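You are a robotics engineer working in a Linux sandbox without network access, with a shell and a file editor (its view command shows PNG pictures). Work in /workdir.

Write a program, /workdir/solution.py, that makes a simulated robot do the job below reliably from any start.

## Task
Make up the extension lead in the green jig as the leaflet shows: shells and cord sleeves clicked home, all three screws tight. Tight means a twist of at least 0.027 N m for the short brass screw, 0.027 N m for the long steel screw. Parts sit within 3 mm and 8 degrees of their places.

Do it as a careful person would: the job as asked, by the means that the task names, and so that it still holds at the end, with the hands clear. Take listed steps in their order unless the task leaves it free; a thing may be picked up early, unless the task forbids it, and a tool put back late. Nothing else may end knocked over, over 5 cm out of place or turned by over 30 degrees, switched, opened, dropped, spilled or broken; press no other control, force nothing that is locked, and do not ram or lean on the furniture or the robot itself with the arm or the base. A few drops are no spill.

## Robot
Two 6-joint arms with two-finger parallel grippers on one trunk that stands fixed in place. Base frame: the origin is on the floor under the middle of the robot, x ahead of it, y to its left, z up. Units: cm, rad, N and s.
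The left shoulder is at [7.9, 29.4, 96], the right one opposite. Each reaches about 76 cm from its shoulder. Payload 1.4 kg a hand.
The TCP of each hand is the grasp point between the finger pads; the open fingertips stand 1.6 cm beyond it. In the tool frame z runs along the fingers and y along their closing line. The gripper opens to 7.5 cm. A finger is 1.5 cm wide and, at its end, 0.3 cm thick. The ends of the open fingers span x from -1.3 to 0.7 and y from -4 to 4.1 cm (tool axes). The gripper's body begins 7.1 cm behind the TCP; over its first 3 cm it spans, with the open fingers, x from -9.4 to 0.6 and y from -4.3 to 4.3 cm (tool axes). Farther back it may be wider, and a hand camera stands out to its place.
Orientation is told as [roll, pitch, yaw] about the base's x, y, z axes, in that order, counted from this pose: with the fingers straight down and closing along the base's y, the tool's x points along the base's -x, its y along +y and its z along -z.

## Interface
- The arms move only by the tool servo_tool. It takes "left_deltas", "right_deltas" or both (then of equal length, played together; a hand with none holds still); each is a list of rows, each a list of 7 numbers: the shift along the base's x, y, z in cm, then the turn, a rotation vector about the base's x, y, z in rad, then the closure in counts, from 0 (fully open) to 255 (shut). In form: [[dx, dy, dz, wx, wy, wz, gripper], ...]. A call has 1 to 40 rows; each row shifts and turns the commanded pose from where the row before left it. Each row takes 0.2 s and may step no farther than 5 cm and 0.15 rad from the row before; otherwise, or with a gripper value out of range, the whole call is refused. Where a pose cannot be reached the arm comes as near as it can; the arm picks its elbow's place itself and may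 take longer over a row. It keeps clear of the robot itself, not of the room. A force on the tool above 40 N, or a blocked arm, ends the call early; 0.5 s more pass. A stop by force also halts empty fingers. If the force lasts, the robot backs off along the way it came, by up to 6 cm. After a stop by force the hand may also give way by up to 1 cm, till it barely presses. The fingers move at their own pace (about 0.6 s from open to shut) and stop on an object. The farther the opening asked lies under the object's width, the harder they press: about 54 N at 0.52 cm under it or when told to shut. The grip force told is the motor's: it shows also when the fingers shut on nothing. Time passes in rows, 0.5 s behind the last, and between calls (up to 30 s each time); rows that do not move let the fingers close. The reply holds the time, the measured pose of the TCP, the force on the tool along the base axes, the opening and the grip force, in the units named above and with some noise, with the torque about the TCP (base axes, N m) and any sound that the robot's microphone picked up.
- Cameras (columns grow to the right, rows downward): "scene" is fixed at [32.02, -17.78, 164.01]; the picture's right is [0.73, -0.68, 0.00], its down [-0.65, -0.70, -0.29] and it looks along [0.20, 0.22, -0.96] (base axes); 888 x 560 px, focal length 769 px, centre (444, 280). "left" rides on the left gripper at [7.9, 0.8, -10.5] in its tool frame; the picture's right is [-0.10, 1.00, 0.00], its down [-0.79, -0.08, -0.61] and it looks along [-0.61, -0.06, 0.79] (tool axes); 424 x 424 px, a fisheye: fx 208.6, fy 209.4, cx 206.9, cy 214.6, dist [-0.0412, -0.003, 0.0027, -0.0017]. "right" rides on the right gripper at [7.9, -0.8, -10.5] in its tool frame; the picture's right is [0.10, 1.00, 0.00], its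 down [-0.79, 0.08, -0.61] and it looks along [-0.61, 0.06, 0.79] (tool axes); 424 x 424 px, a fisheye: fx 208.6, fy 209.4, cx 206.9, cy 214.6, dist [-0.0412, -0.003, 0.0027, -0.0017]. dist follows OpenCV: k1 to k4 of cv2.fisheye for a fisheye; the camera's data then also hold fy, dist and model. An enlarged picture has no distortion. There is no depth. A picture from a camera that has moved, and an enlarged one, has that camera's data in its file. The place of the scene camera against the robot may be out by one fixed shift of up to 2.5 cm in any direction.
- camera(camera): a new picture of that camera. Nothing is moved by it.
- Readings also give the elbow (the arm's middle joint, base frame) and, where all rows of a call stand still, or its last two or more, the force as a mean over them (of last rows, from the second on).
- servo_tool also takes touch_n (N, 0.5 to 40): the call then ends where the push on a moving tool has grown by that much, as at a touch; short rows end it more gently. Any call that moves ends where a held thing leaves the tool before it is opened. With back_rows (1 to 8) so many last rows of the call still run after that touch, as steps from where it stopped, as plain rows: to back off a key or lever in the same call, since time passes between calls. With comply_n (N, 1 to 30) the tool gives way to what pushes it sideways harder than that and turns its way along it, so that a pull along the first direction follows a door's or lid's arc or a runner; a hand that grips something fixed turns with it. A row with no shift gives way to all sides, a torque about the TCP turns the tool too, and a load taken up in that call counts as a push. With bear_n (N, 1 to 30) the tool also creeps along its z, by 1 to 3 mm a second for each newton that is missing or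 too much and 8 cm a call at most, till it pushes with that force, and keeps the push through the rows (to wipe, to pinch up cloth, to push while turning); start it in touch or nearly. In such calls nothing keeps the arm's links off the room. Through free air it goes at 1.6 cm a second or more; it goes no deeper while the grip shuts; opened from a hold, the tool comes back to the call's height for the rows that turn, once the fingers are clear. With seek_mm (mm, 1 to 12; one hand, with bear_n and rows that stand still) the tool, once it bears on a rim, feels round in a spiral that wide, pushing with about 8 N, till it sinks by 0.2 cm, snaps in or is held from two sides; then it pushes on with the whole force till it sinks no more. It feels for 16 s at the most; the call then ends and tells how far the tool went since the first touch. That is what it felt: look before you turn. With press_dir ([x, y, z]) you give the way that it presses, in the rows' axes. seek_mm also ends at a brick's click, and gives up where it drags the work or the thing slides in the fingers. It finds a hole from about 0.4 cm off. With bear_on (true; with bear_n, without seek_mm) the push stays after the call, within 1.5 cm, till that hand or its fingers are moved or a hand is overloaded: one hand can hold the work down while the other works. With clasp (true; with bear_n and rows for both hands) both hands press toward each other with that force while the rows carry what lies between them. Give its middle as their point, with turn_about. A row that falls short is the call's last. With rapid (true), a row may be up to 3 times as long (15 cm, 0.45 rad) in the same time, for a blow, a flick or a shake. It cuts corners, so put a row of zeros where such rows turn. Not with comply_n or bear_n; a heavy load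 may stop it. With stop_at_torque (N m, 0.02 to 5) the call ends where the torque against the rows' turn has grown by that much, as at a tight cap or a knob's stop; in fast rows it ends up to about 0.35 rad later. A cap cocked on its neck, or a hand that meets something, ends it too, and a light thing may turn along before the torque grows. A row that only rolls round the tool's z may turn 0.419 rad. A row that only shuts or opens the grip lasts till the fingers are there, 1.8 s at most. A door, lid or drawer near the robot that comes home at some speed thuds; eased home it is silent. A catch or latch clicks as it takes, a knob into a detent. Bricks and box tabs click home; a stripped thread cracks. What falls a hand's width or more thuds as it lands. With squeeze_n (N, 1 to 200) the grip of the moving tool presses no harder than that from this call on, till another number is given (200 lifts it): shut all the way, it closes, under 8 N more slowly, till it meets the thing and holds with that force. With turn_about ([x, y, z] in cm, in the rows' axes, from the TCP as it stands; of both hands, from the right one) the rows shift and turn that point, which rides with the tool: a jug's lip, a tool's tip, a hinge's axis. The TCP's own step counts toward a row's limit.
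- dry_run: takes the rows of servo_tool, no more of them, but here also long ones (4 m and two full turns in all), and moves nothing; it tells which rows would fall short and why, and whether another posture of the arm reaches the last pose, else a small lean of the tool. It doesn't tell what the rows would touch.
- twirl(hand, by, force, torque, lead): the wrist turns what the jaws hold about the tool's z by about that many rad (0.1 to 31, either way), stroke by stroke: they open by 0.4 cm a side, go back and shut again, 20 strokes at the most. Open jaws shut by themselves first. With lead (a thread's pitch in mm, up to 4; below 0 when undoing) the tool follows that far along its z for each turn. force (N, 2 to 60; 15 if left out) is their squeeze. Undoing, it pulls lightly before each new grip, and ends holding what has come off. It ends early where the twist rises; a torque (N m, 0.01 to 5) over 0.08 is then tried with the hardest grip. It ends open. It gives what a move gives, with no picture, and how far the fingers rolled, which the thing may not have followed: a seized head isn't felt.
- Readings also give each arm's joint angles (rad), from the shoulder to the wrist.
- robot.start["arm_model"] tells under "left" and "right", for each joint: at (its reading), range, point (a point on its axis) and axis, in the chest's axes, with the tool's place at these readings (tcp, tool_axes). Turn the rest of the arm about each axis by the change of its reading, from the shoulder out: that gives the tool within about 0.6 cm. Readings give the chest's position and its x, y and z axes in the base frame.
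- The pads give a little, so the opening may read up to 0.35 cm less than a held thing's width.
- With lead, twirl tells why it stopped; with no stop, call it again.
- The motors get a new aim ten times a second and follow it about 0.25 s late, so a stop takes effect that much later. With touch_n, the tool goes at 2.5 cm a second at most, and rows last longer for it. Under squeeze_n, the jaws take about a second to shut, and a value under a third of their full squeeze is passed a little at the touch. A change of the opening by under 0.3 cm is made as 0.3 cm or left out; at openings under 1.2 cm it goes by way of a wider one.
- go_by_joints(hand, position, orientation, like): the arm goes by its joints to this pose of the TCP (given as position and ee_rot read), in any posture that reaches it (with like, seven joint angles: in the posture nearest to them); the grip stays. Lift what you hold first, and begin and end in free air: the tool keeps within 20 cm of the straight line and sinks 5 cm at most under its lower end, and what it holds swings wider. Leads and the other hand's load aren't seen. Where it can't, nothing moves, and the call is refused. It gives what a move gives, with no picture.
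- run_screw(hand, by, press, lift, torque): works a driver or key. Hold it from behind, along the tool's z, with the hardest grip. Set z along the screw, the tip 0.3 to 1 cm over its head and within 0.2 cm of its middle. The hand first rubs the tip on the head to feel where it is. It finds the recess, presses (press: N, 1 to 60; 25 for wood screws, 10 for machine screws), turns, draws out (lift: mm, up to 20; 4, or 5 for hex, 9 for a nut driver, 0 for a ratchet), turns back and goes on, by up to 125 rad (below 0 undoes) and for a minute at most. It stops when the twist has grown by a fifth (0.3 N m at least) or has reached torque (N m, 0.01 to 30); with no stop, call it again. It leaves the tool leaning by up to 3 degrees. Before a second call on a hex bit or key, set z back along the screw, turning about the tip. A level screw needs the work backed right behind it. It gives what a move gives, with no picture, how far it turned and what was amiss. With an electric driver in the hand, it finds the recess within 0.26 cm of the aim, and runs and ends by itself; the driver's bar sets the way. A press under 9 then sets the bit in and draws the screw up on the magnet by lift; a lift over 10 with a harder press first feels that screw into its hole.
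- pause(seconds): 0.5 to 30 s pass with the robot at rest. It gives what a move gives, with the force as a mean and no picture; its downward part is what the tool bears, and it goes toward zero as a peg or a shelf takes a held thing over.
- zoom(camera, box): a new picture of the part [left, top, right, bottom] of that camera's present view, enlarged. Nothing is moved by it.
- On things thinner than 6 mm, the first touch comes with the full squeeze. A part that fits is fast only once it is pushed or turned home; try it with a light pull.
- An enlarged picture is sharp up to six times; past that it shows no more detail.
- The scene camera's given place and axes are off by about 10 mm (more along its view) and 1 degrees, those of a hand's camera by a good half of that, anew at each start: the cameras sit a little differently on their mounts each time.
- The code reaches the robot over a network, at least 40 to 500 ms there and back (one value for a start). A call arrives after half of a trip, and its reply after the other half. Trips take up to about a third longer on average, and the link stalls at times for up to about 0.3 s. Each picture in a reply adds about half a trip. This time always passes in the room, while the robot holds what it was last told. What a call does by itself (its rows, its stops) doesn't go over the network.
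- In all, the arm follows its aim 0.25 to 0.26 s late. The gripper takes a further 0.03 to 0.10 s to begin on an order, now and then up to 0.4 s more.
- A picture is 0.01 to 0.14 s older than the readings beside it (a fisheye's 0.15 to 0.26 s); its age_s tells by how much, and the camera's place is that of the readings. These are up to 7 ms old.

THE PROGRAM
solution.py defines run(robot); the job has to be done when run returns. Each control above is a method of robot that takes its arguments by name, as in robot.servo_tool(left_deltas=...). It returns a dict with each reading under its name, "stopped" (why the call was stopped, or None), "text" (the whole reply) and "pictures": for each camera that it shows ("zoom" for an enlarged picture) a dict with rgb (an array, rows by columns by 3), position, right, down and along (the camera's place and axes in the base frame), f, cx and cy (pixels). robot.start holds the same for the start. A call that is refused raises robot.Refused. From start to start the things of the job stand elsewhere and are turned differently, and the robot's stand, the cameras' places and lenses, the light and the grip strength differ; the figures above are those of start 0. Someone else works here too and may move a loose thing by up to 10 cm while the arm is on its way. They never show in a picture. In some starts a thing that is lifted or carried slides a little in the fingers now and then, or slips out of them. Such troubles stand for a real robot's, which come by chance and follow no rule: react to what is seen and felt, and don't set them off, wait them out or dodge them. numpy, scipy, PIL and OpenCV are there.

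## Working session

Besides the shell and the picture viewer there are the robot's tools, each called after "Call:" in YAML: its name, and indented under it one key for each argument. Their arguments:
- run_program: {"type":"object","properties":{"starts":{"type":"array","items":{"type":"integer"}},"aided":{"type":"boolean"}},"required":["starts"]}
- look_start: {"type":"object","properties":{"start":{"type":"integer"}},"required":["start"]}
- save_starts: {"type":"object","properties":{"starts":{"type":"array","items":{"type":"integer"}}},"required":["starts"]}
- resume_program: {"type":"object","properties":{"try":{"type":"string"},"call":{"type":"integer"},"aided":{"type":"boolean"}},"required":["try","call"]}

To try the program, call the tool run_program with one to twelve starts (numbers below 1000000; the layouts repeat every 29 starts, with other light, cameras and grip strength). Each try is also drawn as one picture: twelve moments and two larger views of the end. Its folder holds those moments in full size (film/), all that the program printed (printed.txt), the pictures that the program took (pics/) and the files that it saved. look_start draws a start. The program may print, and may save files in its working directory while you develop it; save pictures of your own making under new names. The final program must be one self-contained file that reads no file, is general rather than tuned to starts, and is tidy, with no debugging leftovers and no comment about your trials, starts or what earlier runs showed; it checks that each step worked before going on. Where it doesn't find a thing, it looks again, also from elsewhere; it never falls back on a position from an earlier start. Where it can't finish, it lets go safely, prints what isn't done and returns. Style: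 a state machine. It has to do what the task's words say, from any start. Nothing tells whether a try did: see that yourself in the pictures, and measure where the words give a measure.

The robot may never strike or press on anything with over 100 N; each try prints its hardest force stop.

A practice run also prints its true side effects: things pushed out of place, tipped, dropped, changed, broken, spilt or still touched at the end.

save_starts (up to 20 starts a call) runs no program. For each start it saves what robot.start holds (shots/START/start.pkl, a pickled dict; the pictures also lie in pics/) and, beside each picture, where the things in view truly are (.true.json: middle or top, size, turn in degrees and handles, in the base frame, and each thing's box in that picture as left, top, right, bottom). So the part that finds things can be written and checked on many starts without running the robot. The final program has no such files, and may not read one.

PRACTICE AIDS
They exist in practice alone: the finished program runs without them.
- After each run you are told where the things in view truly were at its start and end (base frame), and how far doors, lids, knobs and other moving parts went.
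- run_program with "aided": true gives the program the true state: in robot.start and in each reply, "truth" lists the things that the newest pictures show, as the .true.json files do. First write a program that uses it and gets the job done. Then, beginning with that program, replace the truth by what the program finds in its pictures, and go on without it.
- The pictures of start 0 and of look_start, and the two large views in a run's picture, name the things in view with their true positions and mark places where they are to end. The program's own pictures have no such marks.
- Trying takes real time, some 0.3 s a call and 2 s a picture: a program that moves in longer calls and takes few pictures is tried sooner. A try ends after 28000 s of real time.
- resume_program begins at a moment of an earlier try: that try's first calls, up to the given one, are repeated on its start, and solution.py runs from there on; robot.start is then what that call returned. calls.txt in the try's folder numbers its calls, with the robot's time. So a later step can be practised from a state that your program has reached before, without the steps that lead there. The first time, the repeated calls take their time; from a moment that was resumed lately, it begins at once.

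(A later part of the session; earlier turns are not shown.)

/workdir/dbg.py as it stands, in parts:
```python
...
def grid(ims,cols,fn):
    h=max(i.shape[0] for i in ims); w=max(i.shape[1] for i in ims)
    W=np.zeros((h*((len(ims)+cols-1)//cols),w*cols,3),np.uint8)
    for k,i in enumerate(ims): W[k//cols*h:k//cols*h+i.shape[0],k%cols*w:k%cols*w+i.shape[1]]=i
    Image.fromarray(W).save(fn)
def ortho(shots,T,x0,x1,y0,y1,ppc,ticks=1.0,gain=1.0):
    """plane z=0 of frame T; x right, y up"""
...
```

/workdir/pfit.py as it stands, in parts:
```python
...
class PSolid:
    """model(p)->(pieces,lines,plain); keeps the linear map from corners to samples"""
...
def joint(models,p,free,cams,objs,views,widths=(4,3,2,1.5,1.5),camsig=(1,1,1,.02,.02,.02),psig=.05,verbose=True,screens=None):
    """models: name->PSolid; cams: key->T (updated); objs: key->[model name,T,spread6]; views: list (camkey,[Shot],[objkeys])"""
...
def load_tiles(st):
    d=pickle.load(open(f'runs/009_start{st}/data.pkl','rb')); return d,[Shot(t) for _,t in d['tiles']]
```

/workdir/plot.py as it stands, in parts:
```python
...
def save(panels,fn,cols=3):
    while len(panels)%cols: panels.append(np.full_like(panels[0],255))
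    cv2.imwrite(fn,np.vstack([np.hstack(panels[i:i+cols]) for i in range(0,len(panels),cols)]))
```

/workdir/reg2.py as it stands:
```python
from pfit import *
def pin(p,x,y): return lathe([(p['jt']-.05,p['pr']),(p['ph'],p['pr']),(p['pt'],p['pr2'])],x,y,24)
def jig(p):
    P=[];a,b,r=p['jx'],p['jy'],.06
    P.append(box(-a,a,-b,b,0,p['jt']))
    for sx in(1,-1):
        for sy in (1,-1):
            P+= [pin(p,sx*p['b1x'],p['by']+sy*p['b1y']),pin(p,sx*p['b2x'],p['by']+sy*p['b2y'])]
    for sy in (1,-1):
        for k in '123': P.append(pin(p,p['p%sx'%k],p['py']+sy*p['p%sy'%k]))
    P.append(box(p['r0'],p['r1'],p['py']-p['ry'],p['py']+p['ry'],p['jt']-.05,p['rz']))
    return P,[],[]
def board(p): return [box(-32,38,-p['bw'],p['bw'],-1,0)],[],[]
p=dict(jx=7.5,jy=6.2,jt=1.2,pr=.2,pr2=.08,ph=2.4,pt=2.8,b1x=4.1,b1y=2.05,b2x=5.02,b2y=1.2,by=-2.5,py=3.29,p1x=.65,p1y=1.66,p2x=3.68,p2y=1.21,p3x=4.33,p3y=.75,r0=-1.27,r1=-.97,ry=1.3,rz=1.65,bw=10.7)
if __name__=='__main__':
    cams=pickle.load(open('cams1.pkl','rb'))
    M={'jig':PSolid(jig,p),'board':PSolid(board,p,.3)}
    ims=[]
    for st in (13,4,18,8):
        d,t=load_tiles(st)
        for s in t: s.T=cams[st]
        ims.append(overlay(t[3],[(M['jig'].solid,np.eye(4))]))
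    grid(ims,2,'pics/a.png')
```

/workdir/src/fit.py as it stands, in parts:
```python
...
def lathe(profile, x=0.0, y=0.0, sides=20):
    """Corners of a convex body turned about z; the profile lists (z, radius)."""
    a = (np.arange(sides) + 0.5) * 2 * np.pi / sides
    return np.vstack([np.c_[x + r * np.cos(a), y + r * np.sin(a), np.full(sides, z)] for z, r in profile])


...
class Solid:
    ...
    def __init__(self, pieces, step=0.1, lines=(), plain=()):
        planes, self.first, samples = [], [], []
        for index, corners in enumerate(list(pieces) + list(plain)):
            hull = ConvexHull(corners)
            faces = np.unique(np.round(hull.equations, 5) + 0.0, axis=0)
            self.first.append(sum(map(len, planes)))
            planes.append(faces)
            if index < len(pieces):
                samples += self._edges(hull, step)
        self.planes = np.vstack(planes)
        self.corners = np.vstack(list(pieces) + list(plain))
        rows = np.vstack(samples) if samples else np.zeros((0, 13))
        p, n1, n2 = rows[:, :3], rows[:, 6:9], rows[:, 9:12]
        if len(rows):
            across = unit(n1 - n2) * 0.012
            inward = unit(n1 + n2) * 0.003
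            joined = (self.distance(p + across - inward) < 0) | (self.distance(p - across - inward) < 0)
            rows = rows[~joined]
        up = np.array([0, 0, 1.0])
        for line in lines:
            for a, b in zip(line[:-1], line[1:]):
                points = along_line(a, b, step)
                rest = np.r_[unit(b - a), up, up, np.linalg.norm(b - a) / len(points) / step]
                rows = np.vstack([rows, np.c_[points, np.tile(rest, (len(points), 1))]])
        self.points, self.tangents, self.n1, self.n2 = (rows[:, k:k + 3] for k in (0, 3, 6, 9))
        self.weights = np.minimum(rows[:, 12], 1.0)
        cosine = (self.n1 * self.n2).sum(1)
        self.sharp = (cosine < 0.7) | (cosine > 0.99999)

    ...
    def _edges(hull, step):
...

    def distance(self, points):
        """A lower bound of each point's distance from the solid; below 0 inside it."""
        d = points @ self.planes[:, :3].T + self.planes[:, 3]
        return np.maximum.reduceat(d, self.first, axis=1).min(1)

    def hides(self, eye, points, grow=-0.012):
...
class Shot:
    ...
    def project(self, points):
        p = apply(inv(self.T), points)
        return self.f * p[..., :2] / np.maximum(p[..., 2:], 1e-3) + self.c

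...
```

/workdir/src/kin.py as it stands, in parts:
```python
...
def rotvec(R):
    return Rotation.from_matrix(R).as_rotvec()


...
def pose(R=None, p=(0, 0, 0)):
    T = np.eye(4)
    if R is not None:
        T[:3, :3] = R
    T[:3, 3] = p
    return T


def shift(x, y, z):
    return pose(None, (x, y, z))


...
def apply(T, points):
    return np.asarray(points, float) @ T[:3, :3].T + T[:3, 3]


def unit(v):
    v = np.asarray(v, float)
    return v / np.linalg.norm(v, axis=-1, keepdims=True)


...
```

View /workdir/pics/a.png

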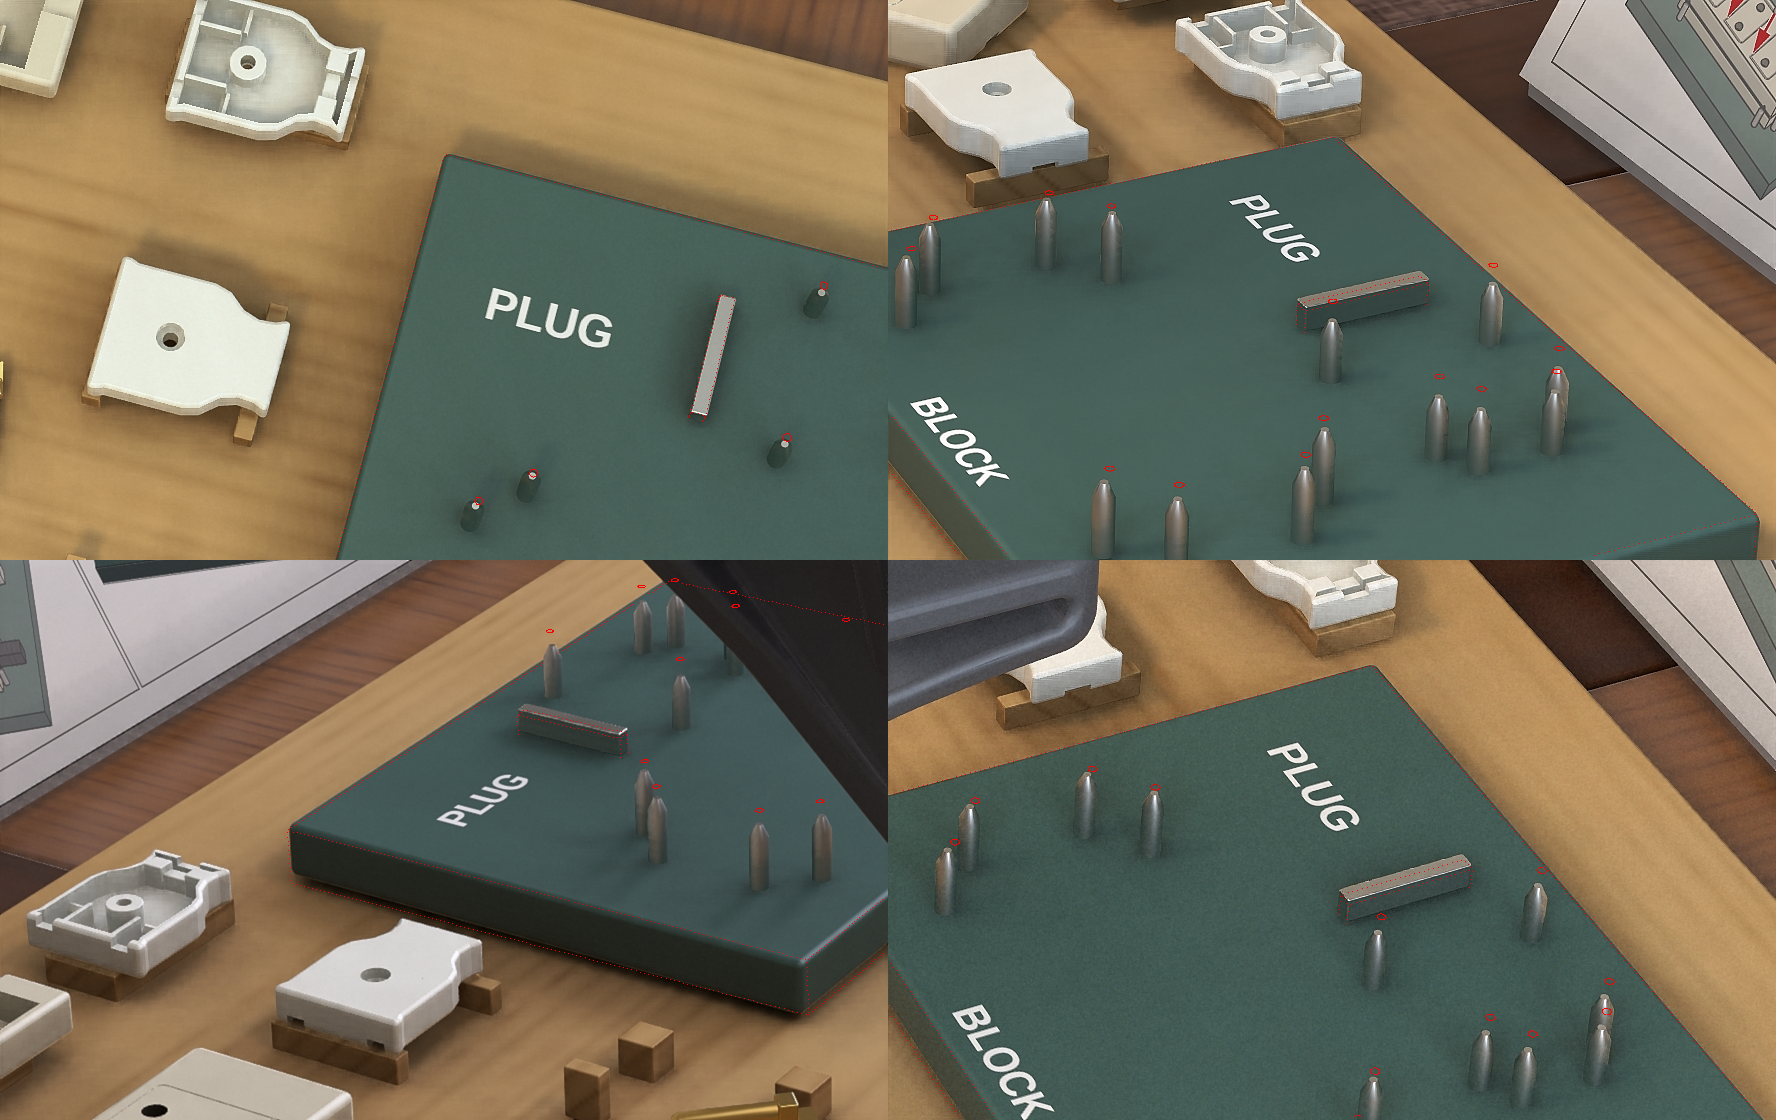

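```bash
cd /workdir; python3 - <<'E'
s=open('src/fit.py').read()
old=s[s.index("        planes, self.first, samples = [], [], []"):s.index("        up = np.array([0, 0, 1.0])")]
new='''        planes, self.first, samples, owner = [], [], [], []
        for index, corners in enumerate(list(pieces) + list(plain)):
            hull = ConvexHull(corners)
            faces = np.unique(np.round(hull.equations, 5) + 0.0, axis=0)
            self.first.append(sum(map(len, planes)))
            planes.append(faces)
            if index < len(pieces):
                samples.append(np.vstack(self._edges(hull, step)))
                owner += [index] * len(samples[-1])
        self.planes = np.vstack(planes)
        self.corners = np.vstack(list(pieces) + list(plain))
        rows = np.vstack(samples) if samples else np.zeros((0, 13))
        if len(rows):
            p, n1, n2 = rows[:, :3], rows[:, 6:9], rows[:, 9:12]
            cosine = (n1 * n2).sum(1, keepdims=True)
            joined = np.zeros(len(rows), bool)
            for a, b in ((n1, n2), (n2, n1)):
                d = self.piece_distances(p + 0.012 * unit(b - cosine * a) - 0.004 * a)
                d[np.arange(len(rows)), owner] = 1.0
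                joined |= d.min(1) < 0
            rows = rows[~joined]
'''
s=s.replace(old,new)
s=s.replace('''    def distance(self, points):
        """A lower bound of each point's distance from the solid; below 0 inside it."""
        d = points @ self.planes[:, :3].T + self.planes[:, 3]
        return np.maximum.reduceat(d, self.first, axis=1).min(1)
''','''    def piece_distances(self, points):
        return np.maximum.reduceat(points @ self.planes[:, :3].T + self.planes[:, 3], self.first, axis=1)

    def distance(self, points):
        """A lower bound of each point's distance from the solid; below 0 inside it."""
        return self.piece_distances(points).min(1)
''')
open('src/fit.py','w').write(s)
s=open('reg2.py').read()
s=s.replace("def pin(p,x,y): return lathe([(p['jt']-.05,p['pr']),(p['ph'],p['pr']),(p['pt'],p['pr2'])],x,y,24)","def pin(p,x,y,k='pt'): return lathe([(p['jt']-.05,p['pr']),(p[k]-p['ph'],p['pr']),(p[k],p['pr2'])],x,y,24)")
s=s.replace("p['py']+sy*p['p%sy'%k]))","p['py']+sy*p['p%sy'%k],'pt2'))").replace("ph=2.4,pt=2.8","ph=.3,pt=2.7,pt2=2.5")
s=s.replace("    ims=[]\n","""    views=[(st,load_tiles(st)[1][:4]+load_tiles(st)[1][10:14],['jig%d'%st,'board']) for st in cams]
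    objs={'board':['board',np.eye(4),np.zeros(6)]}
    for st in cams: objs['jig%d'%st]=['jig',np.eye(4),np.array([.02,.02,0,0,0,.002])]
    free=[k for k in p]
    joint(M,p,free,cams,objs,views,widths=(6,5,4,3,2,1.5,1.5),psig=.1)
    for k in objs: print(k,objs[k][1][:3,3],np.degrees(rotvec(objs[k][1][:3,:3])))
    pickle.dump((cams,p),open('cams2.pkl','wb'))
    ims=[]
""").replace("np.eye(4))]))\n    grid","objs['jig%d'%st][1])]))\n    grid")
open('reg2.py','w').write(s)
E
time python3 reg2.py
```

```text
jx=7.510(4) jy=6.176(3) jt=1.280(3) pr=0.194(1) pr2=0.065(2) ph=0.322(11) pt=2.769(6) pt2=2.562(7) b1x=4.111(3) b1y=2.100(2) b2x=5.061(3) b2y=1.201(2) by=-2.603(3) py=3.203(3) p1x=0.650(4) p1y=1.651(3) p2x=3.657(4) p2y=1.200(3) p3x=4.309(4) p3y=0.745(3) r0=-1.291(4) r1=-0.955(4) ry=1.288(5) rz=1.882(4) bw=10.654(6)
{'jig1': np.float64(0.74), 'board': np.float64(0.57), 'jig13': np.float64(0.78), 'jig4': np.float64(0.62), 'jig18': np.float64(0.42), 'jig8': np.float64(0.59)}
board [0. 0. 0.] [0. 0. 0.]
jig1 [-0.027  0.026  0.   ] [0.    0.    0.021]
jig13 [0.004 0.06  0.   ] [ 0.    0.   -0.02]
jig4 [0.039 0.102 0.   ] [ 0.     0.    -0.063]
jig18 [-0.024  0.123  0.   ] [0.    0.    0.351]
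jig8 [0.029 0.079 0.   ] [0.    0.    0.008]
real	0m30.511s
user	0m34.423s
sys	0m7.218s
```

View /workdir/pics/a.png

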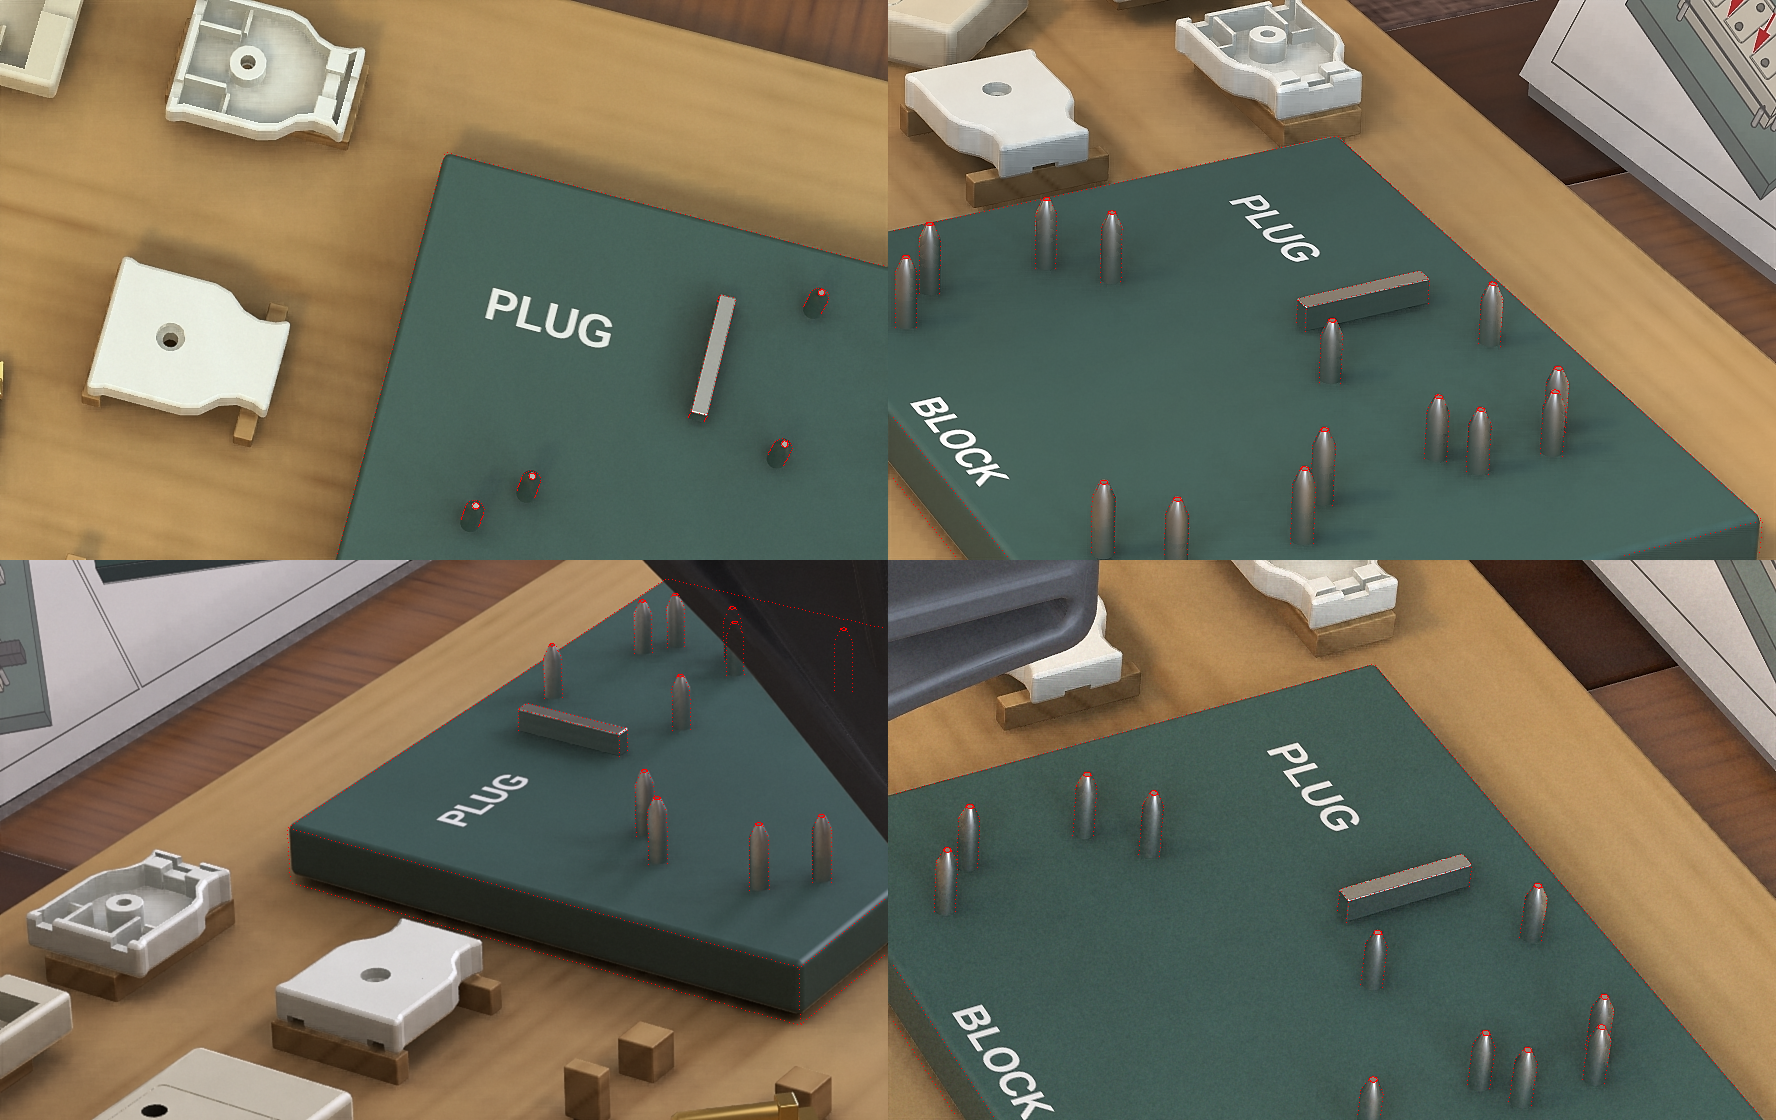

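```bash
cd /workdir; cat > reg3.py <<'E'
from pfit import *
import reg2
def rbox(x0,x1,y0,y1,z0,z1,r):
    k=r*.586
    return np.vstack([box(x0,x1,y0+k,y1-k,z0+k,z1-k),box(x0+k,x1-k,y0,y1,z0+k,z1-k),box(x0+k,x1-k,y0+k,y1-k,z0,z1)])
def jig(p):
    P,_,_=reg2.jig(p); P[0]=rbox(-7.5,7.5,-6.2,6.2,.1,p['jt'],p['jr']); return P,[],[]
def board(p): return [box(-32,38,p['b0'],p['b1'],-1,0)],[],[]
def lower(p): return [box(-25.3,-15.7,5.35,9.05,.6,1.5)],[],[]
cams,p=pickle.load(open('cams2.pkl','rb'))
p.update(jt=1.3,jr=.15,pr=.2,pt=2.8,pt2=2.6,b1x=4.1,b1y=2.1,b2x=5.05,b2y=1.2,by=-2.6,py=3.2,p1x=.65,p1y=1.65,p2x=3.65,p2y=1.2,p3x=4.3,p3y=.75,b0=-10.7,b1=10.7)
if __name__=='__main__':
    M={'jig':PSolid(jig,p),'board':PSolid(board,p,.3),'lower':PSolid(lower,p,.2)}
    views=[(st,load_tiles(st)[1],['jig%d'%st,'board','lower']) for st in cams]
    objs={'board':['board',np.eye(4),np.zeros(6)],'lower':['lower',np.eye(4),np.array([.02,.02,.02,0,0,0])]}
    for st in cams: objs['jig%d'%st]=['jig',np.eye(4),np.array([.001,.001,0,0,0,.0001])]
    for st in cams: cams[st]=shift(0,-.07,0)@cams[st]
    joint(M,p,'jr pr pr2 ph pt pt2 jt r0 r1 ry rz b0 b1 p3x p2x b2x'.split(),cams,objs,views,widths=(6,4,3,2,1.5,1.5),psig=.1)
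    for k in objs: print(k,objs[k][1][:3,3],np.degrees(rotvec(objs[k][1][:3,:3])))
    pickle.dump((cams,p),open('cams3.pkl','wb'))
E
python3 reg3.py; cat > v2.py <<'E'
from pfit import *
cams,p=pickle.load(open('cams3.pkl','rb'))
TL={}
for st in cams:
    TL[st]=load_tiles(st)[1]
    for s in TL[st]: s.T=cams[st]
def VZ(y): return pose(np.array([[1,0,0],[0,0,-1],[0,1,0.]]),(0,y,0))   # x right, z up
def VY(x): return pose(np.array([[0,0,1],[1,0,0],[0,1,0.]]),(x,0,0))   # y right, z up
if __name__=='__main__':
    for st in cams: print(st,cams[st][:3,3])
    C=shift(-20.5,7.2,0)
    grid([ortho(TL[st],C@shift(0,0,z),-5.2,5.2,-2.2,2.2,140,.5) for st,z in ((13,1.5),(1,1.5),(13,.75))],1,'pics/a.png')
E
python3 v2.py
```

```text
jr=0.214(7) pr=0.196(1) pr2=0.064(2) ph=0.307(9) pt=2.727(6) pt2=2.538(6) jt=1.377(6) r0=-1.292(4) r1=-0.950(4) ry=1.288(5) rz=1.863(4) b0=-10.714(3) b1=10.626(4) p3x=4.305(4) p2x=3.656(4) b2x=5.054(2)
{'jig1': np.float64(0.7), 'board': np.float64(0.6), 'lower': np.float64(0.56), 'jig13': np.float64(0.79), 'jig4': np.float64(0.69), 'jig18': np.float64(0.5), 'jig8': np.float64(0.67)}
board [0. 0. 0.] [0. 0. 0.]
lower [-0.016 -0.041  0.03 ] [0. 0. 0.]
jig1 [-0.    -0.002  0.   ] [0.    0.    0.007]
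jig13 [ 0.    -0.002  0.   ] [0.    0.    0.001]
jig4 [0.    0.003 0.   ] [ 0.     0.    -0.015]
jig18 [ 0.001 -0.001  0.   ] [0.    0.    0.009]
jig8 [0.    0.002 0.   ] [ 0.     0.    -0.007]
1 [ -7.352 -21.9    92.461]
13 [ -6.417 -25.003  92.751]
4 [ 63.849 -35.049  45.051]
18 [-76.023 -46.826  43.304]
8 [ 52.807 -33.69   57.569]
```

View /workdir/pics/a.png

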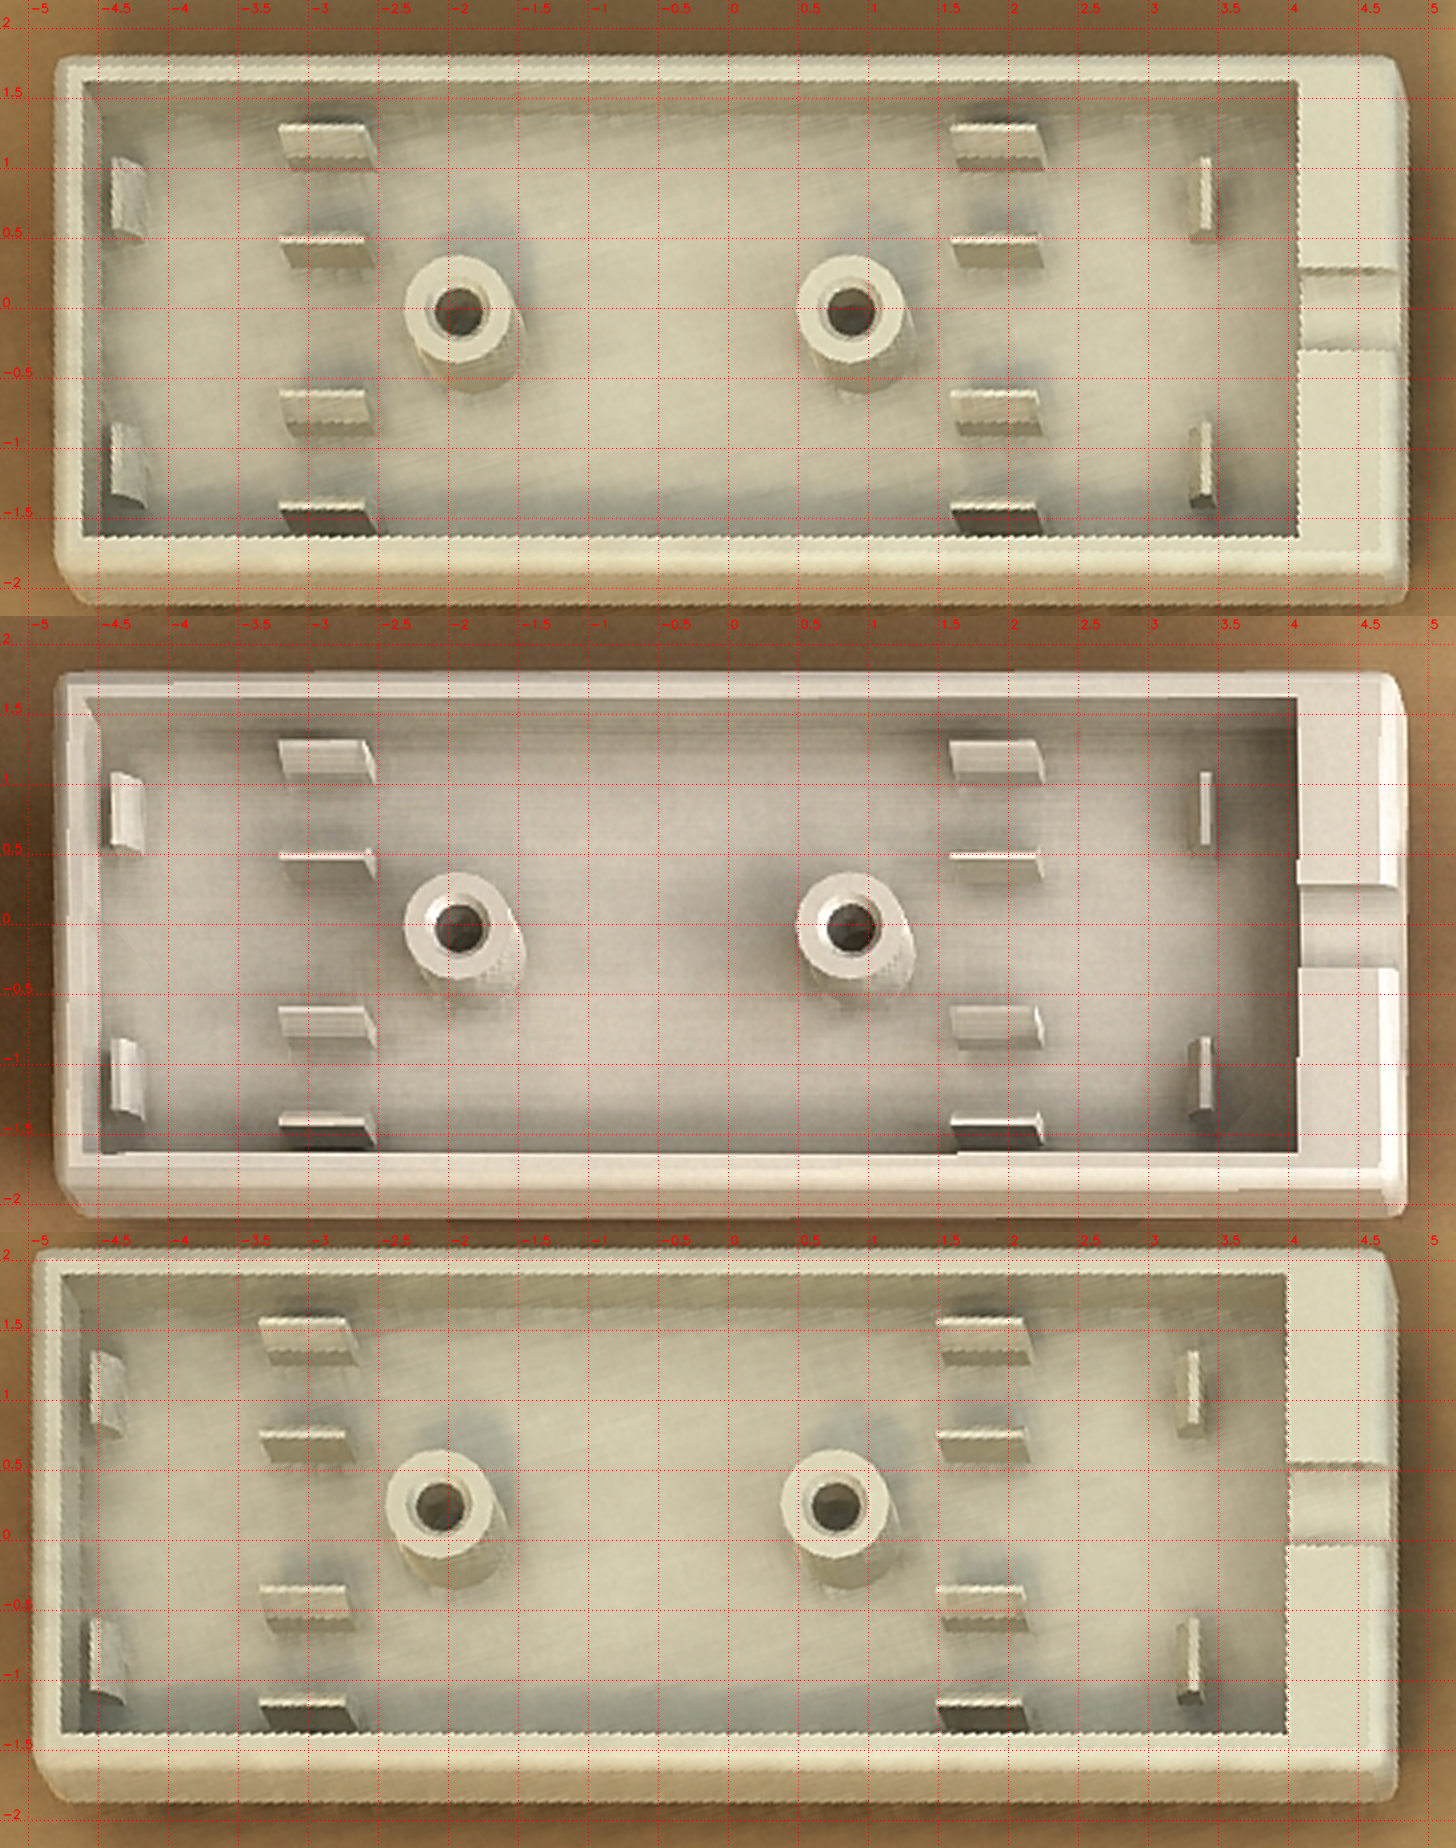

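```bash
cd /workdir; cat > v3.py <<'E'
from v2 import *
C=shift(-11.5,7,0); U=shift(-11.5,.8,0)
a=[ortho(TL[st],C@shift(0,0,z),-2.2,2.2,-1.75,1.75,160,.5) for st,z in ((13,1.3),(1,1.3))]
a+=[ortho(TL[1],U@shift(0,0,1.3),-2.2,2.2,-1.75,1.75,160,.5)]
a+=[ortho(TL[4],C@shift(0,0,1.3),-2.2,2.2,-1.75,1.75,160,.5)]
grid(a,2,'pics/a.png')
W=shift(14.1,3.2,0); K=shift(14.6,-2.6,0)
a=[ortho(TL[1],T@shift(0,0,1.0),-2.9,2.9,-1.4,1.4,120,.5,1.1) for T in (W,K)]
a+=[ortho(TL[8],T@VZ(-.5),-2.9,2.9,-.3,2.5,120,.5,1.1) for T in (W,K)]
grid(a,2,'pics/b.png')
E
python3 v3.py
```

```text
(no output)
```

View /workdir/pics/a.png

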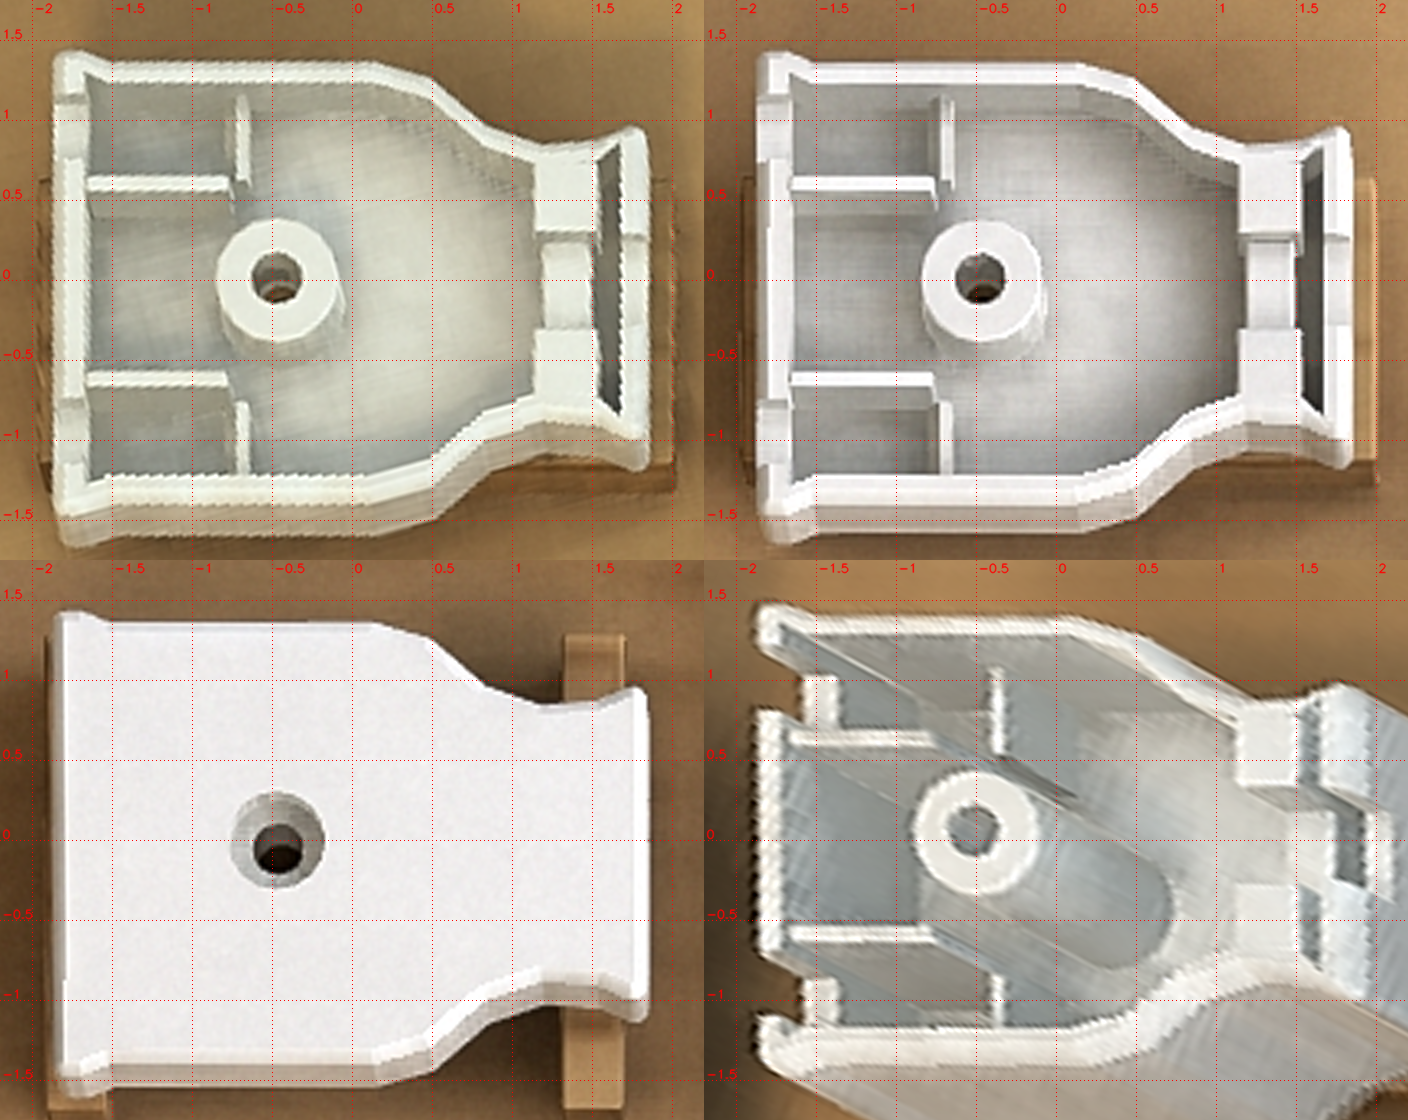

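View /workdir/pics/b.png

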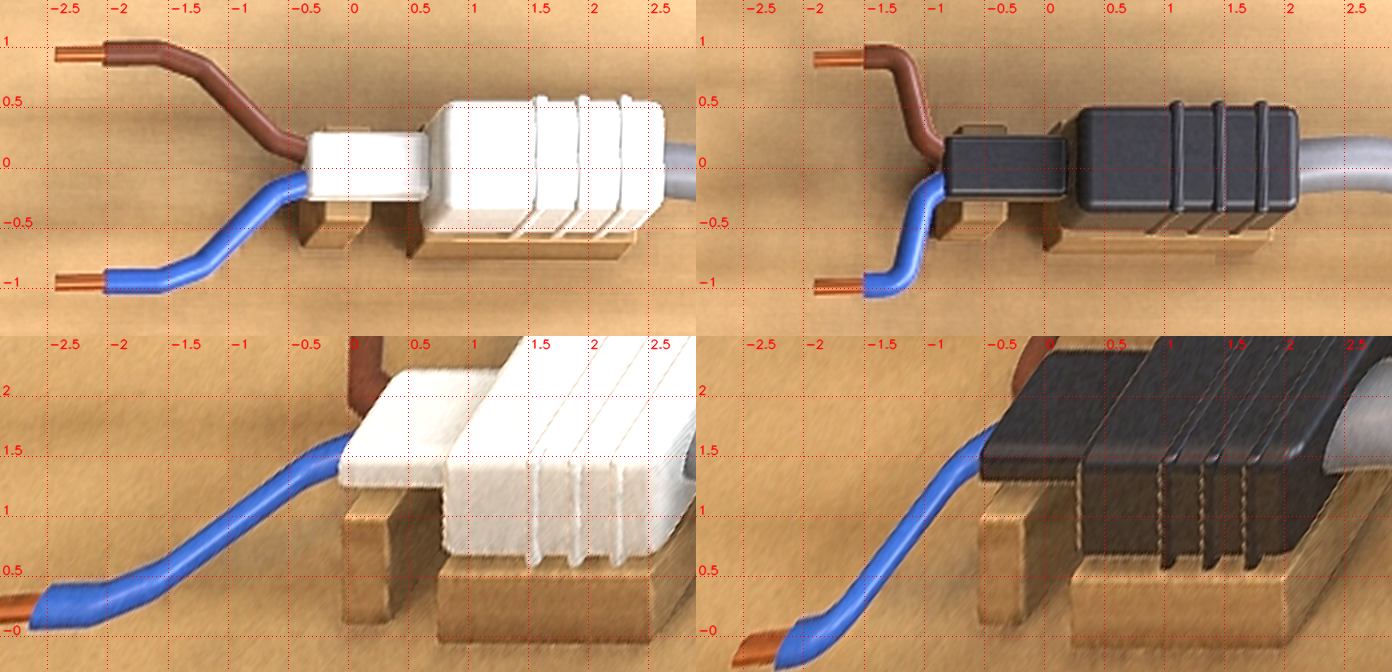

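```bash
cd /workdir; cat > v4.py <<'E'
from v2 import *
import json
def things(st):
    d=pickle.load(open(f'runs/009_start{st}/data.pkl','rb')); B=pose(rz(-np.pi/2),(d['jig'][0],d['jig'][1],73))
    return [(t['name'],apply(inv(B),t['centre']),t['yaw']+90,t['tilt']) for t in d['truth'] if 'yaw' in t]
def crop(st,c,r,out=420):
    best=max(TL[st],key=lambda s:np.minimum(s.project(c),s.size-s.project(c)).min())
    px=best.project(c); h=r*best.f/np.linalg.norm(c-best.T[:3,3]); k=out/2/h
    if np.minimum(px,best.size-px).min()<h*.5: return None
    return cv2.warpAffine(best.rgb,np.array([[k,0,out/2-k*px[0]],[0,k,out/2-k*px[1]]]),(out,out),flags=cv2.INTER_CUBIC)
if __name__=='__main__':
  for nm,r,out,cols in (('brass prong',1.7,300,5),('brass contact rail',4.1,520,3)):
    ims=[]
    for st in cams:
        for n,c,yaw,tilt in things(st):
            if n==nm:
                im=crop(st,c,r,out)
                if im is not None: cv2.putText(im,'%d %d %d'%(st,yaw,tilt),(5,15),0,.5,(255,255,255)); ims.append(im); print(st,n,c,yaw,tilt)
    grid(ims[:6 if cols==3 else 10],cols,'pics/%s.png'%'ab'[cols==3])
E
python3 v4.py
```

```text
1 brass prong [-14.2  -4.4   0.3] 194.0 9
1 brass prong [-14.9  -8.1   0.3] 84.0 9
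13 brass prong [-15.1  -1.7   0.3] 103.0 9
4 brass prong [-21.7 -12.4  -0.8] 34.0 90
4 brass prong [ -7.7 -12.4  -0.7] 57.0 9
18 brass prong [-15.2  -4.2   0.3] 255.0 9
18 brass prong [-13.   -8.2   1.2] -47.0 0
8 brass prong [-10.9  -6.5   0.3] 160.0 9
8 brass prong [ -7.3 -11.1  -0.1] 264.0 27
1 brass contact rail [-20.5  -5.    1.3] 0.0 0
1 brass contact rail [-26.3   0.3   0.5] 110.0 0
13 brass contact rail [-33.7  -7.7  -0.1] 207.0 95
13 brass contact rail [-39.1  -1.   -0.5] 102.0 0
4 brass contact rail [-23.6  -6.9   0.5] -1.0 0
4 brass contact rail [-34.2  -6.2  -0.8] 256.0 90
18 brass contact rail [-38.4  -3.4  -0.5] 270.0 0
18 brass contact rail [-20.5  -8.5   1.3] 0.0 0
8 brass contact rail [-23.7  -1.8   0.5] -25.0 0
8 brass contact rail [-20.5  -8.5   1.3] 0.0 0
```

View /workdir/pics/a.png

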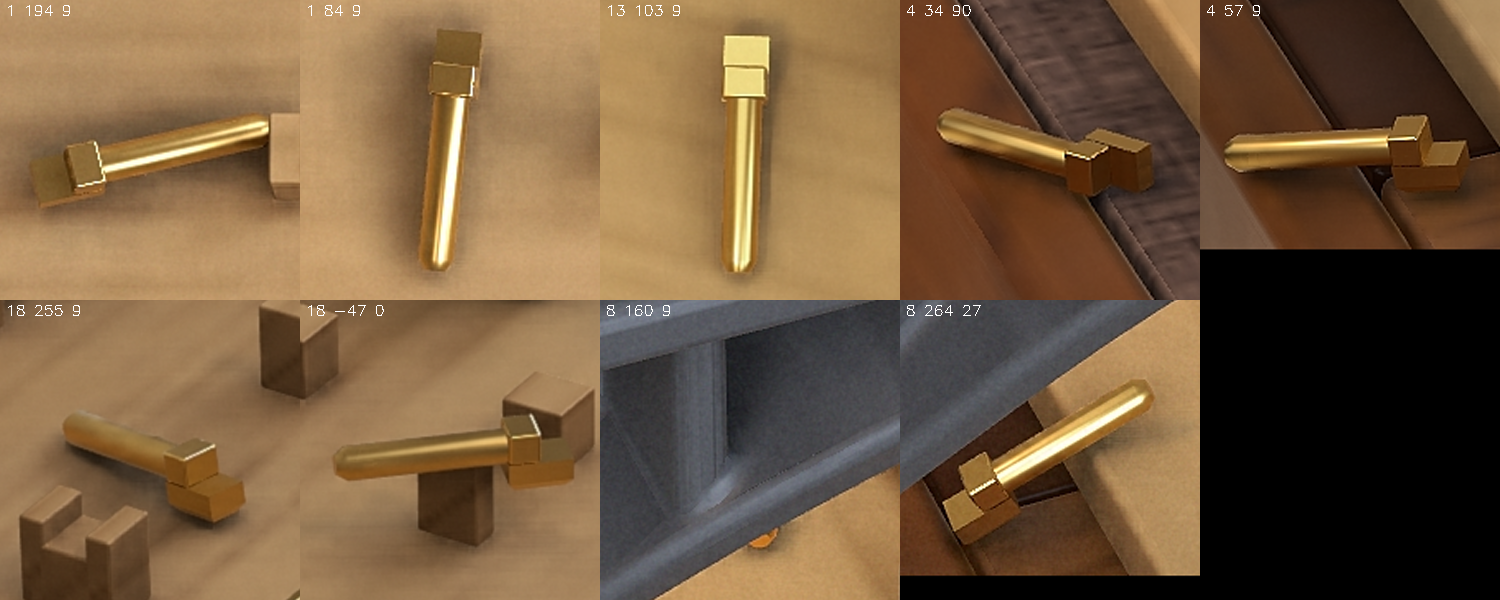

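View /workdir/pics/b.png

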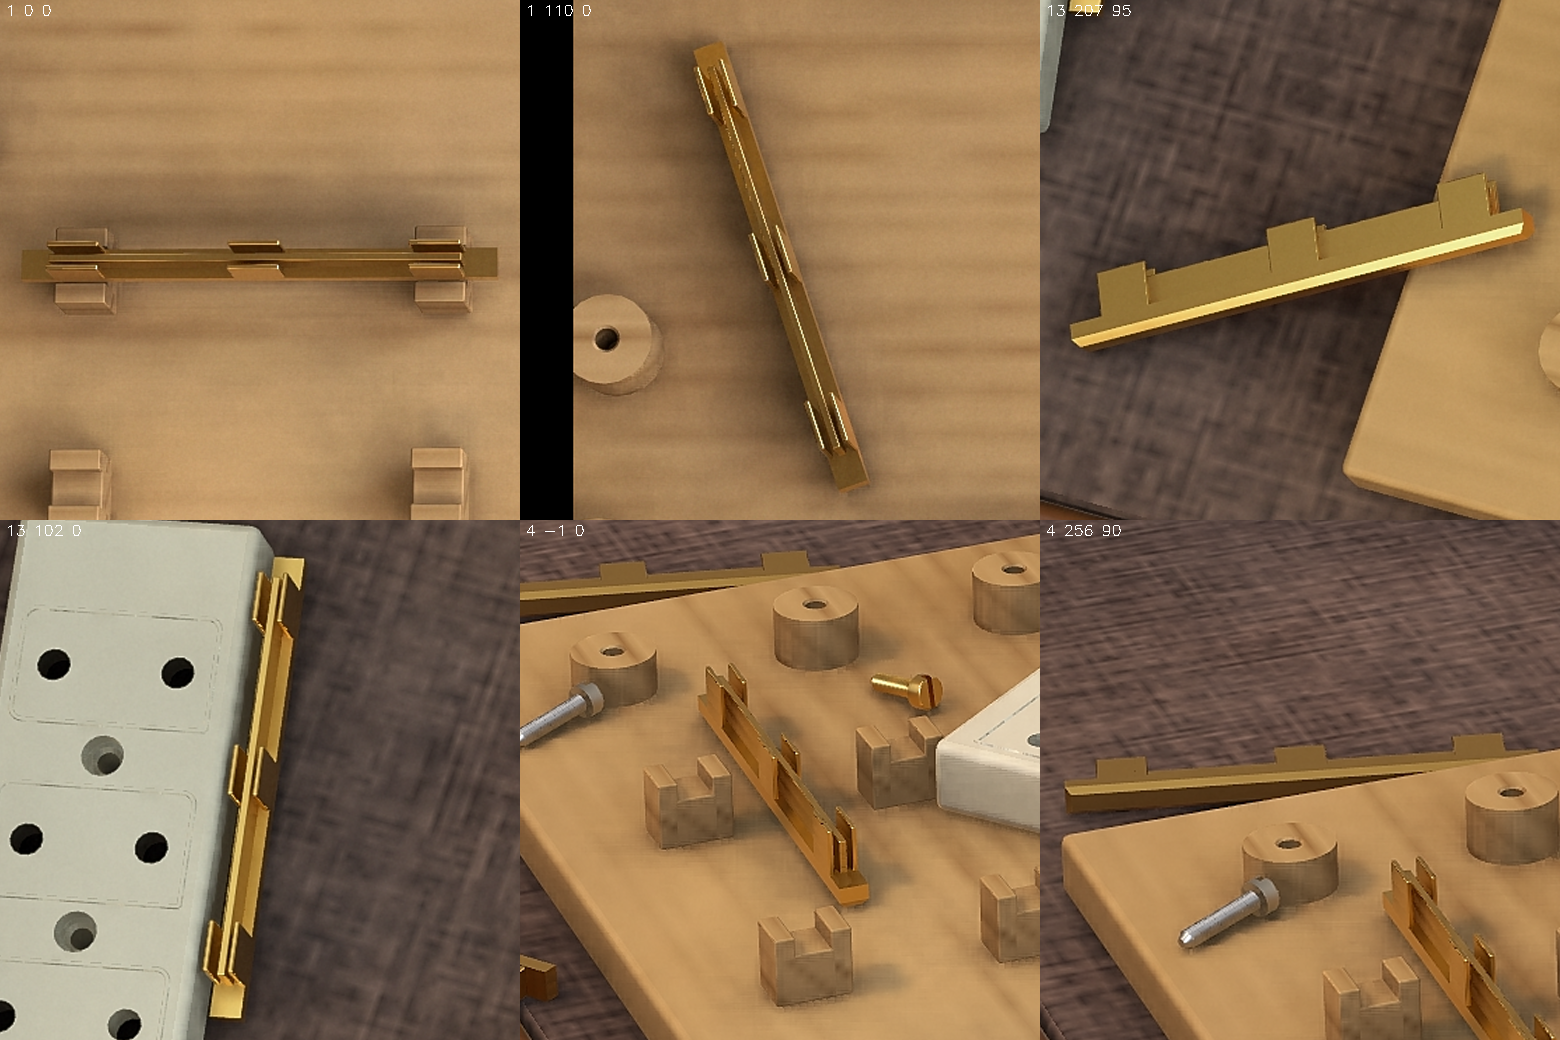

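```bash
cd /workdir; cat > v5.py <<'E'
from v4 import *
a=ortho(TL[1],shift(0,0,1.0),-33,-8,-11.5,3,56,1)
Image.fromarray(a).save('pics/a.png')
S=shift(-28.8,6.3,0)
ims=[]
for st in (18,8):
    e=cams[st][:3,3]-S[:3,3]; az=np.arctan2(e[1],e[0])+np.pi/2
    ims.append(ortho(TL[st],S@pose(rz(az))@VZ(0),-1.8,1.8,-1,15,60,.5))
for st,T in ((18,shift(-20.5,.5,0)@VZ(-1.85)),):
    b=ortho(TL[st],T,-5.2,5.2,-.3,1.7,100,.5)
c=ortho(TL[18],shift(-20.5,.5,1.2),-5.2,5.2,-2.1,2.1,100,.5)
d=ortho(TL[18],shift(-20.5,-8.5,0)@VZ(-.2),-5.2,5.2,0,2.4,100,.5)
e=np.vstack([b,c,d]); e=np.pad(e,((0,ims[0].shape[0]-e.shape[0]),(0,0),(0,0)))
Image.fromarray(np.hstack(ims+[e])).save('pics/b.png')
E
python3 v5.py
```

```text
(no output)
```

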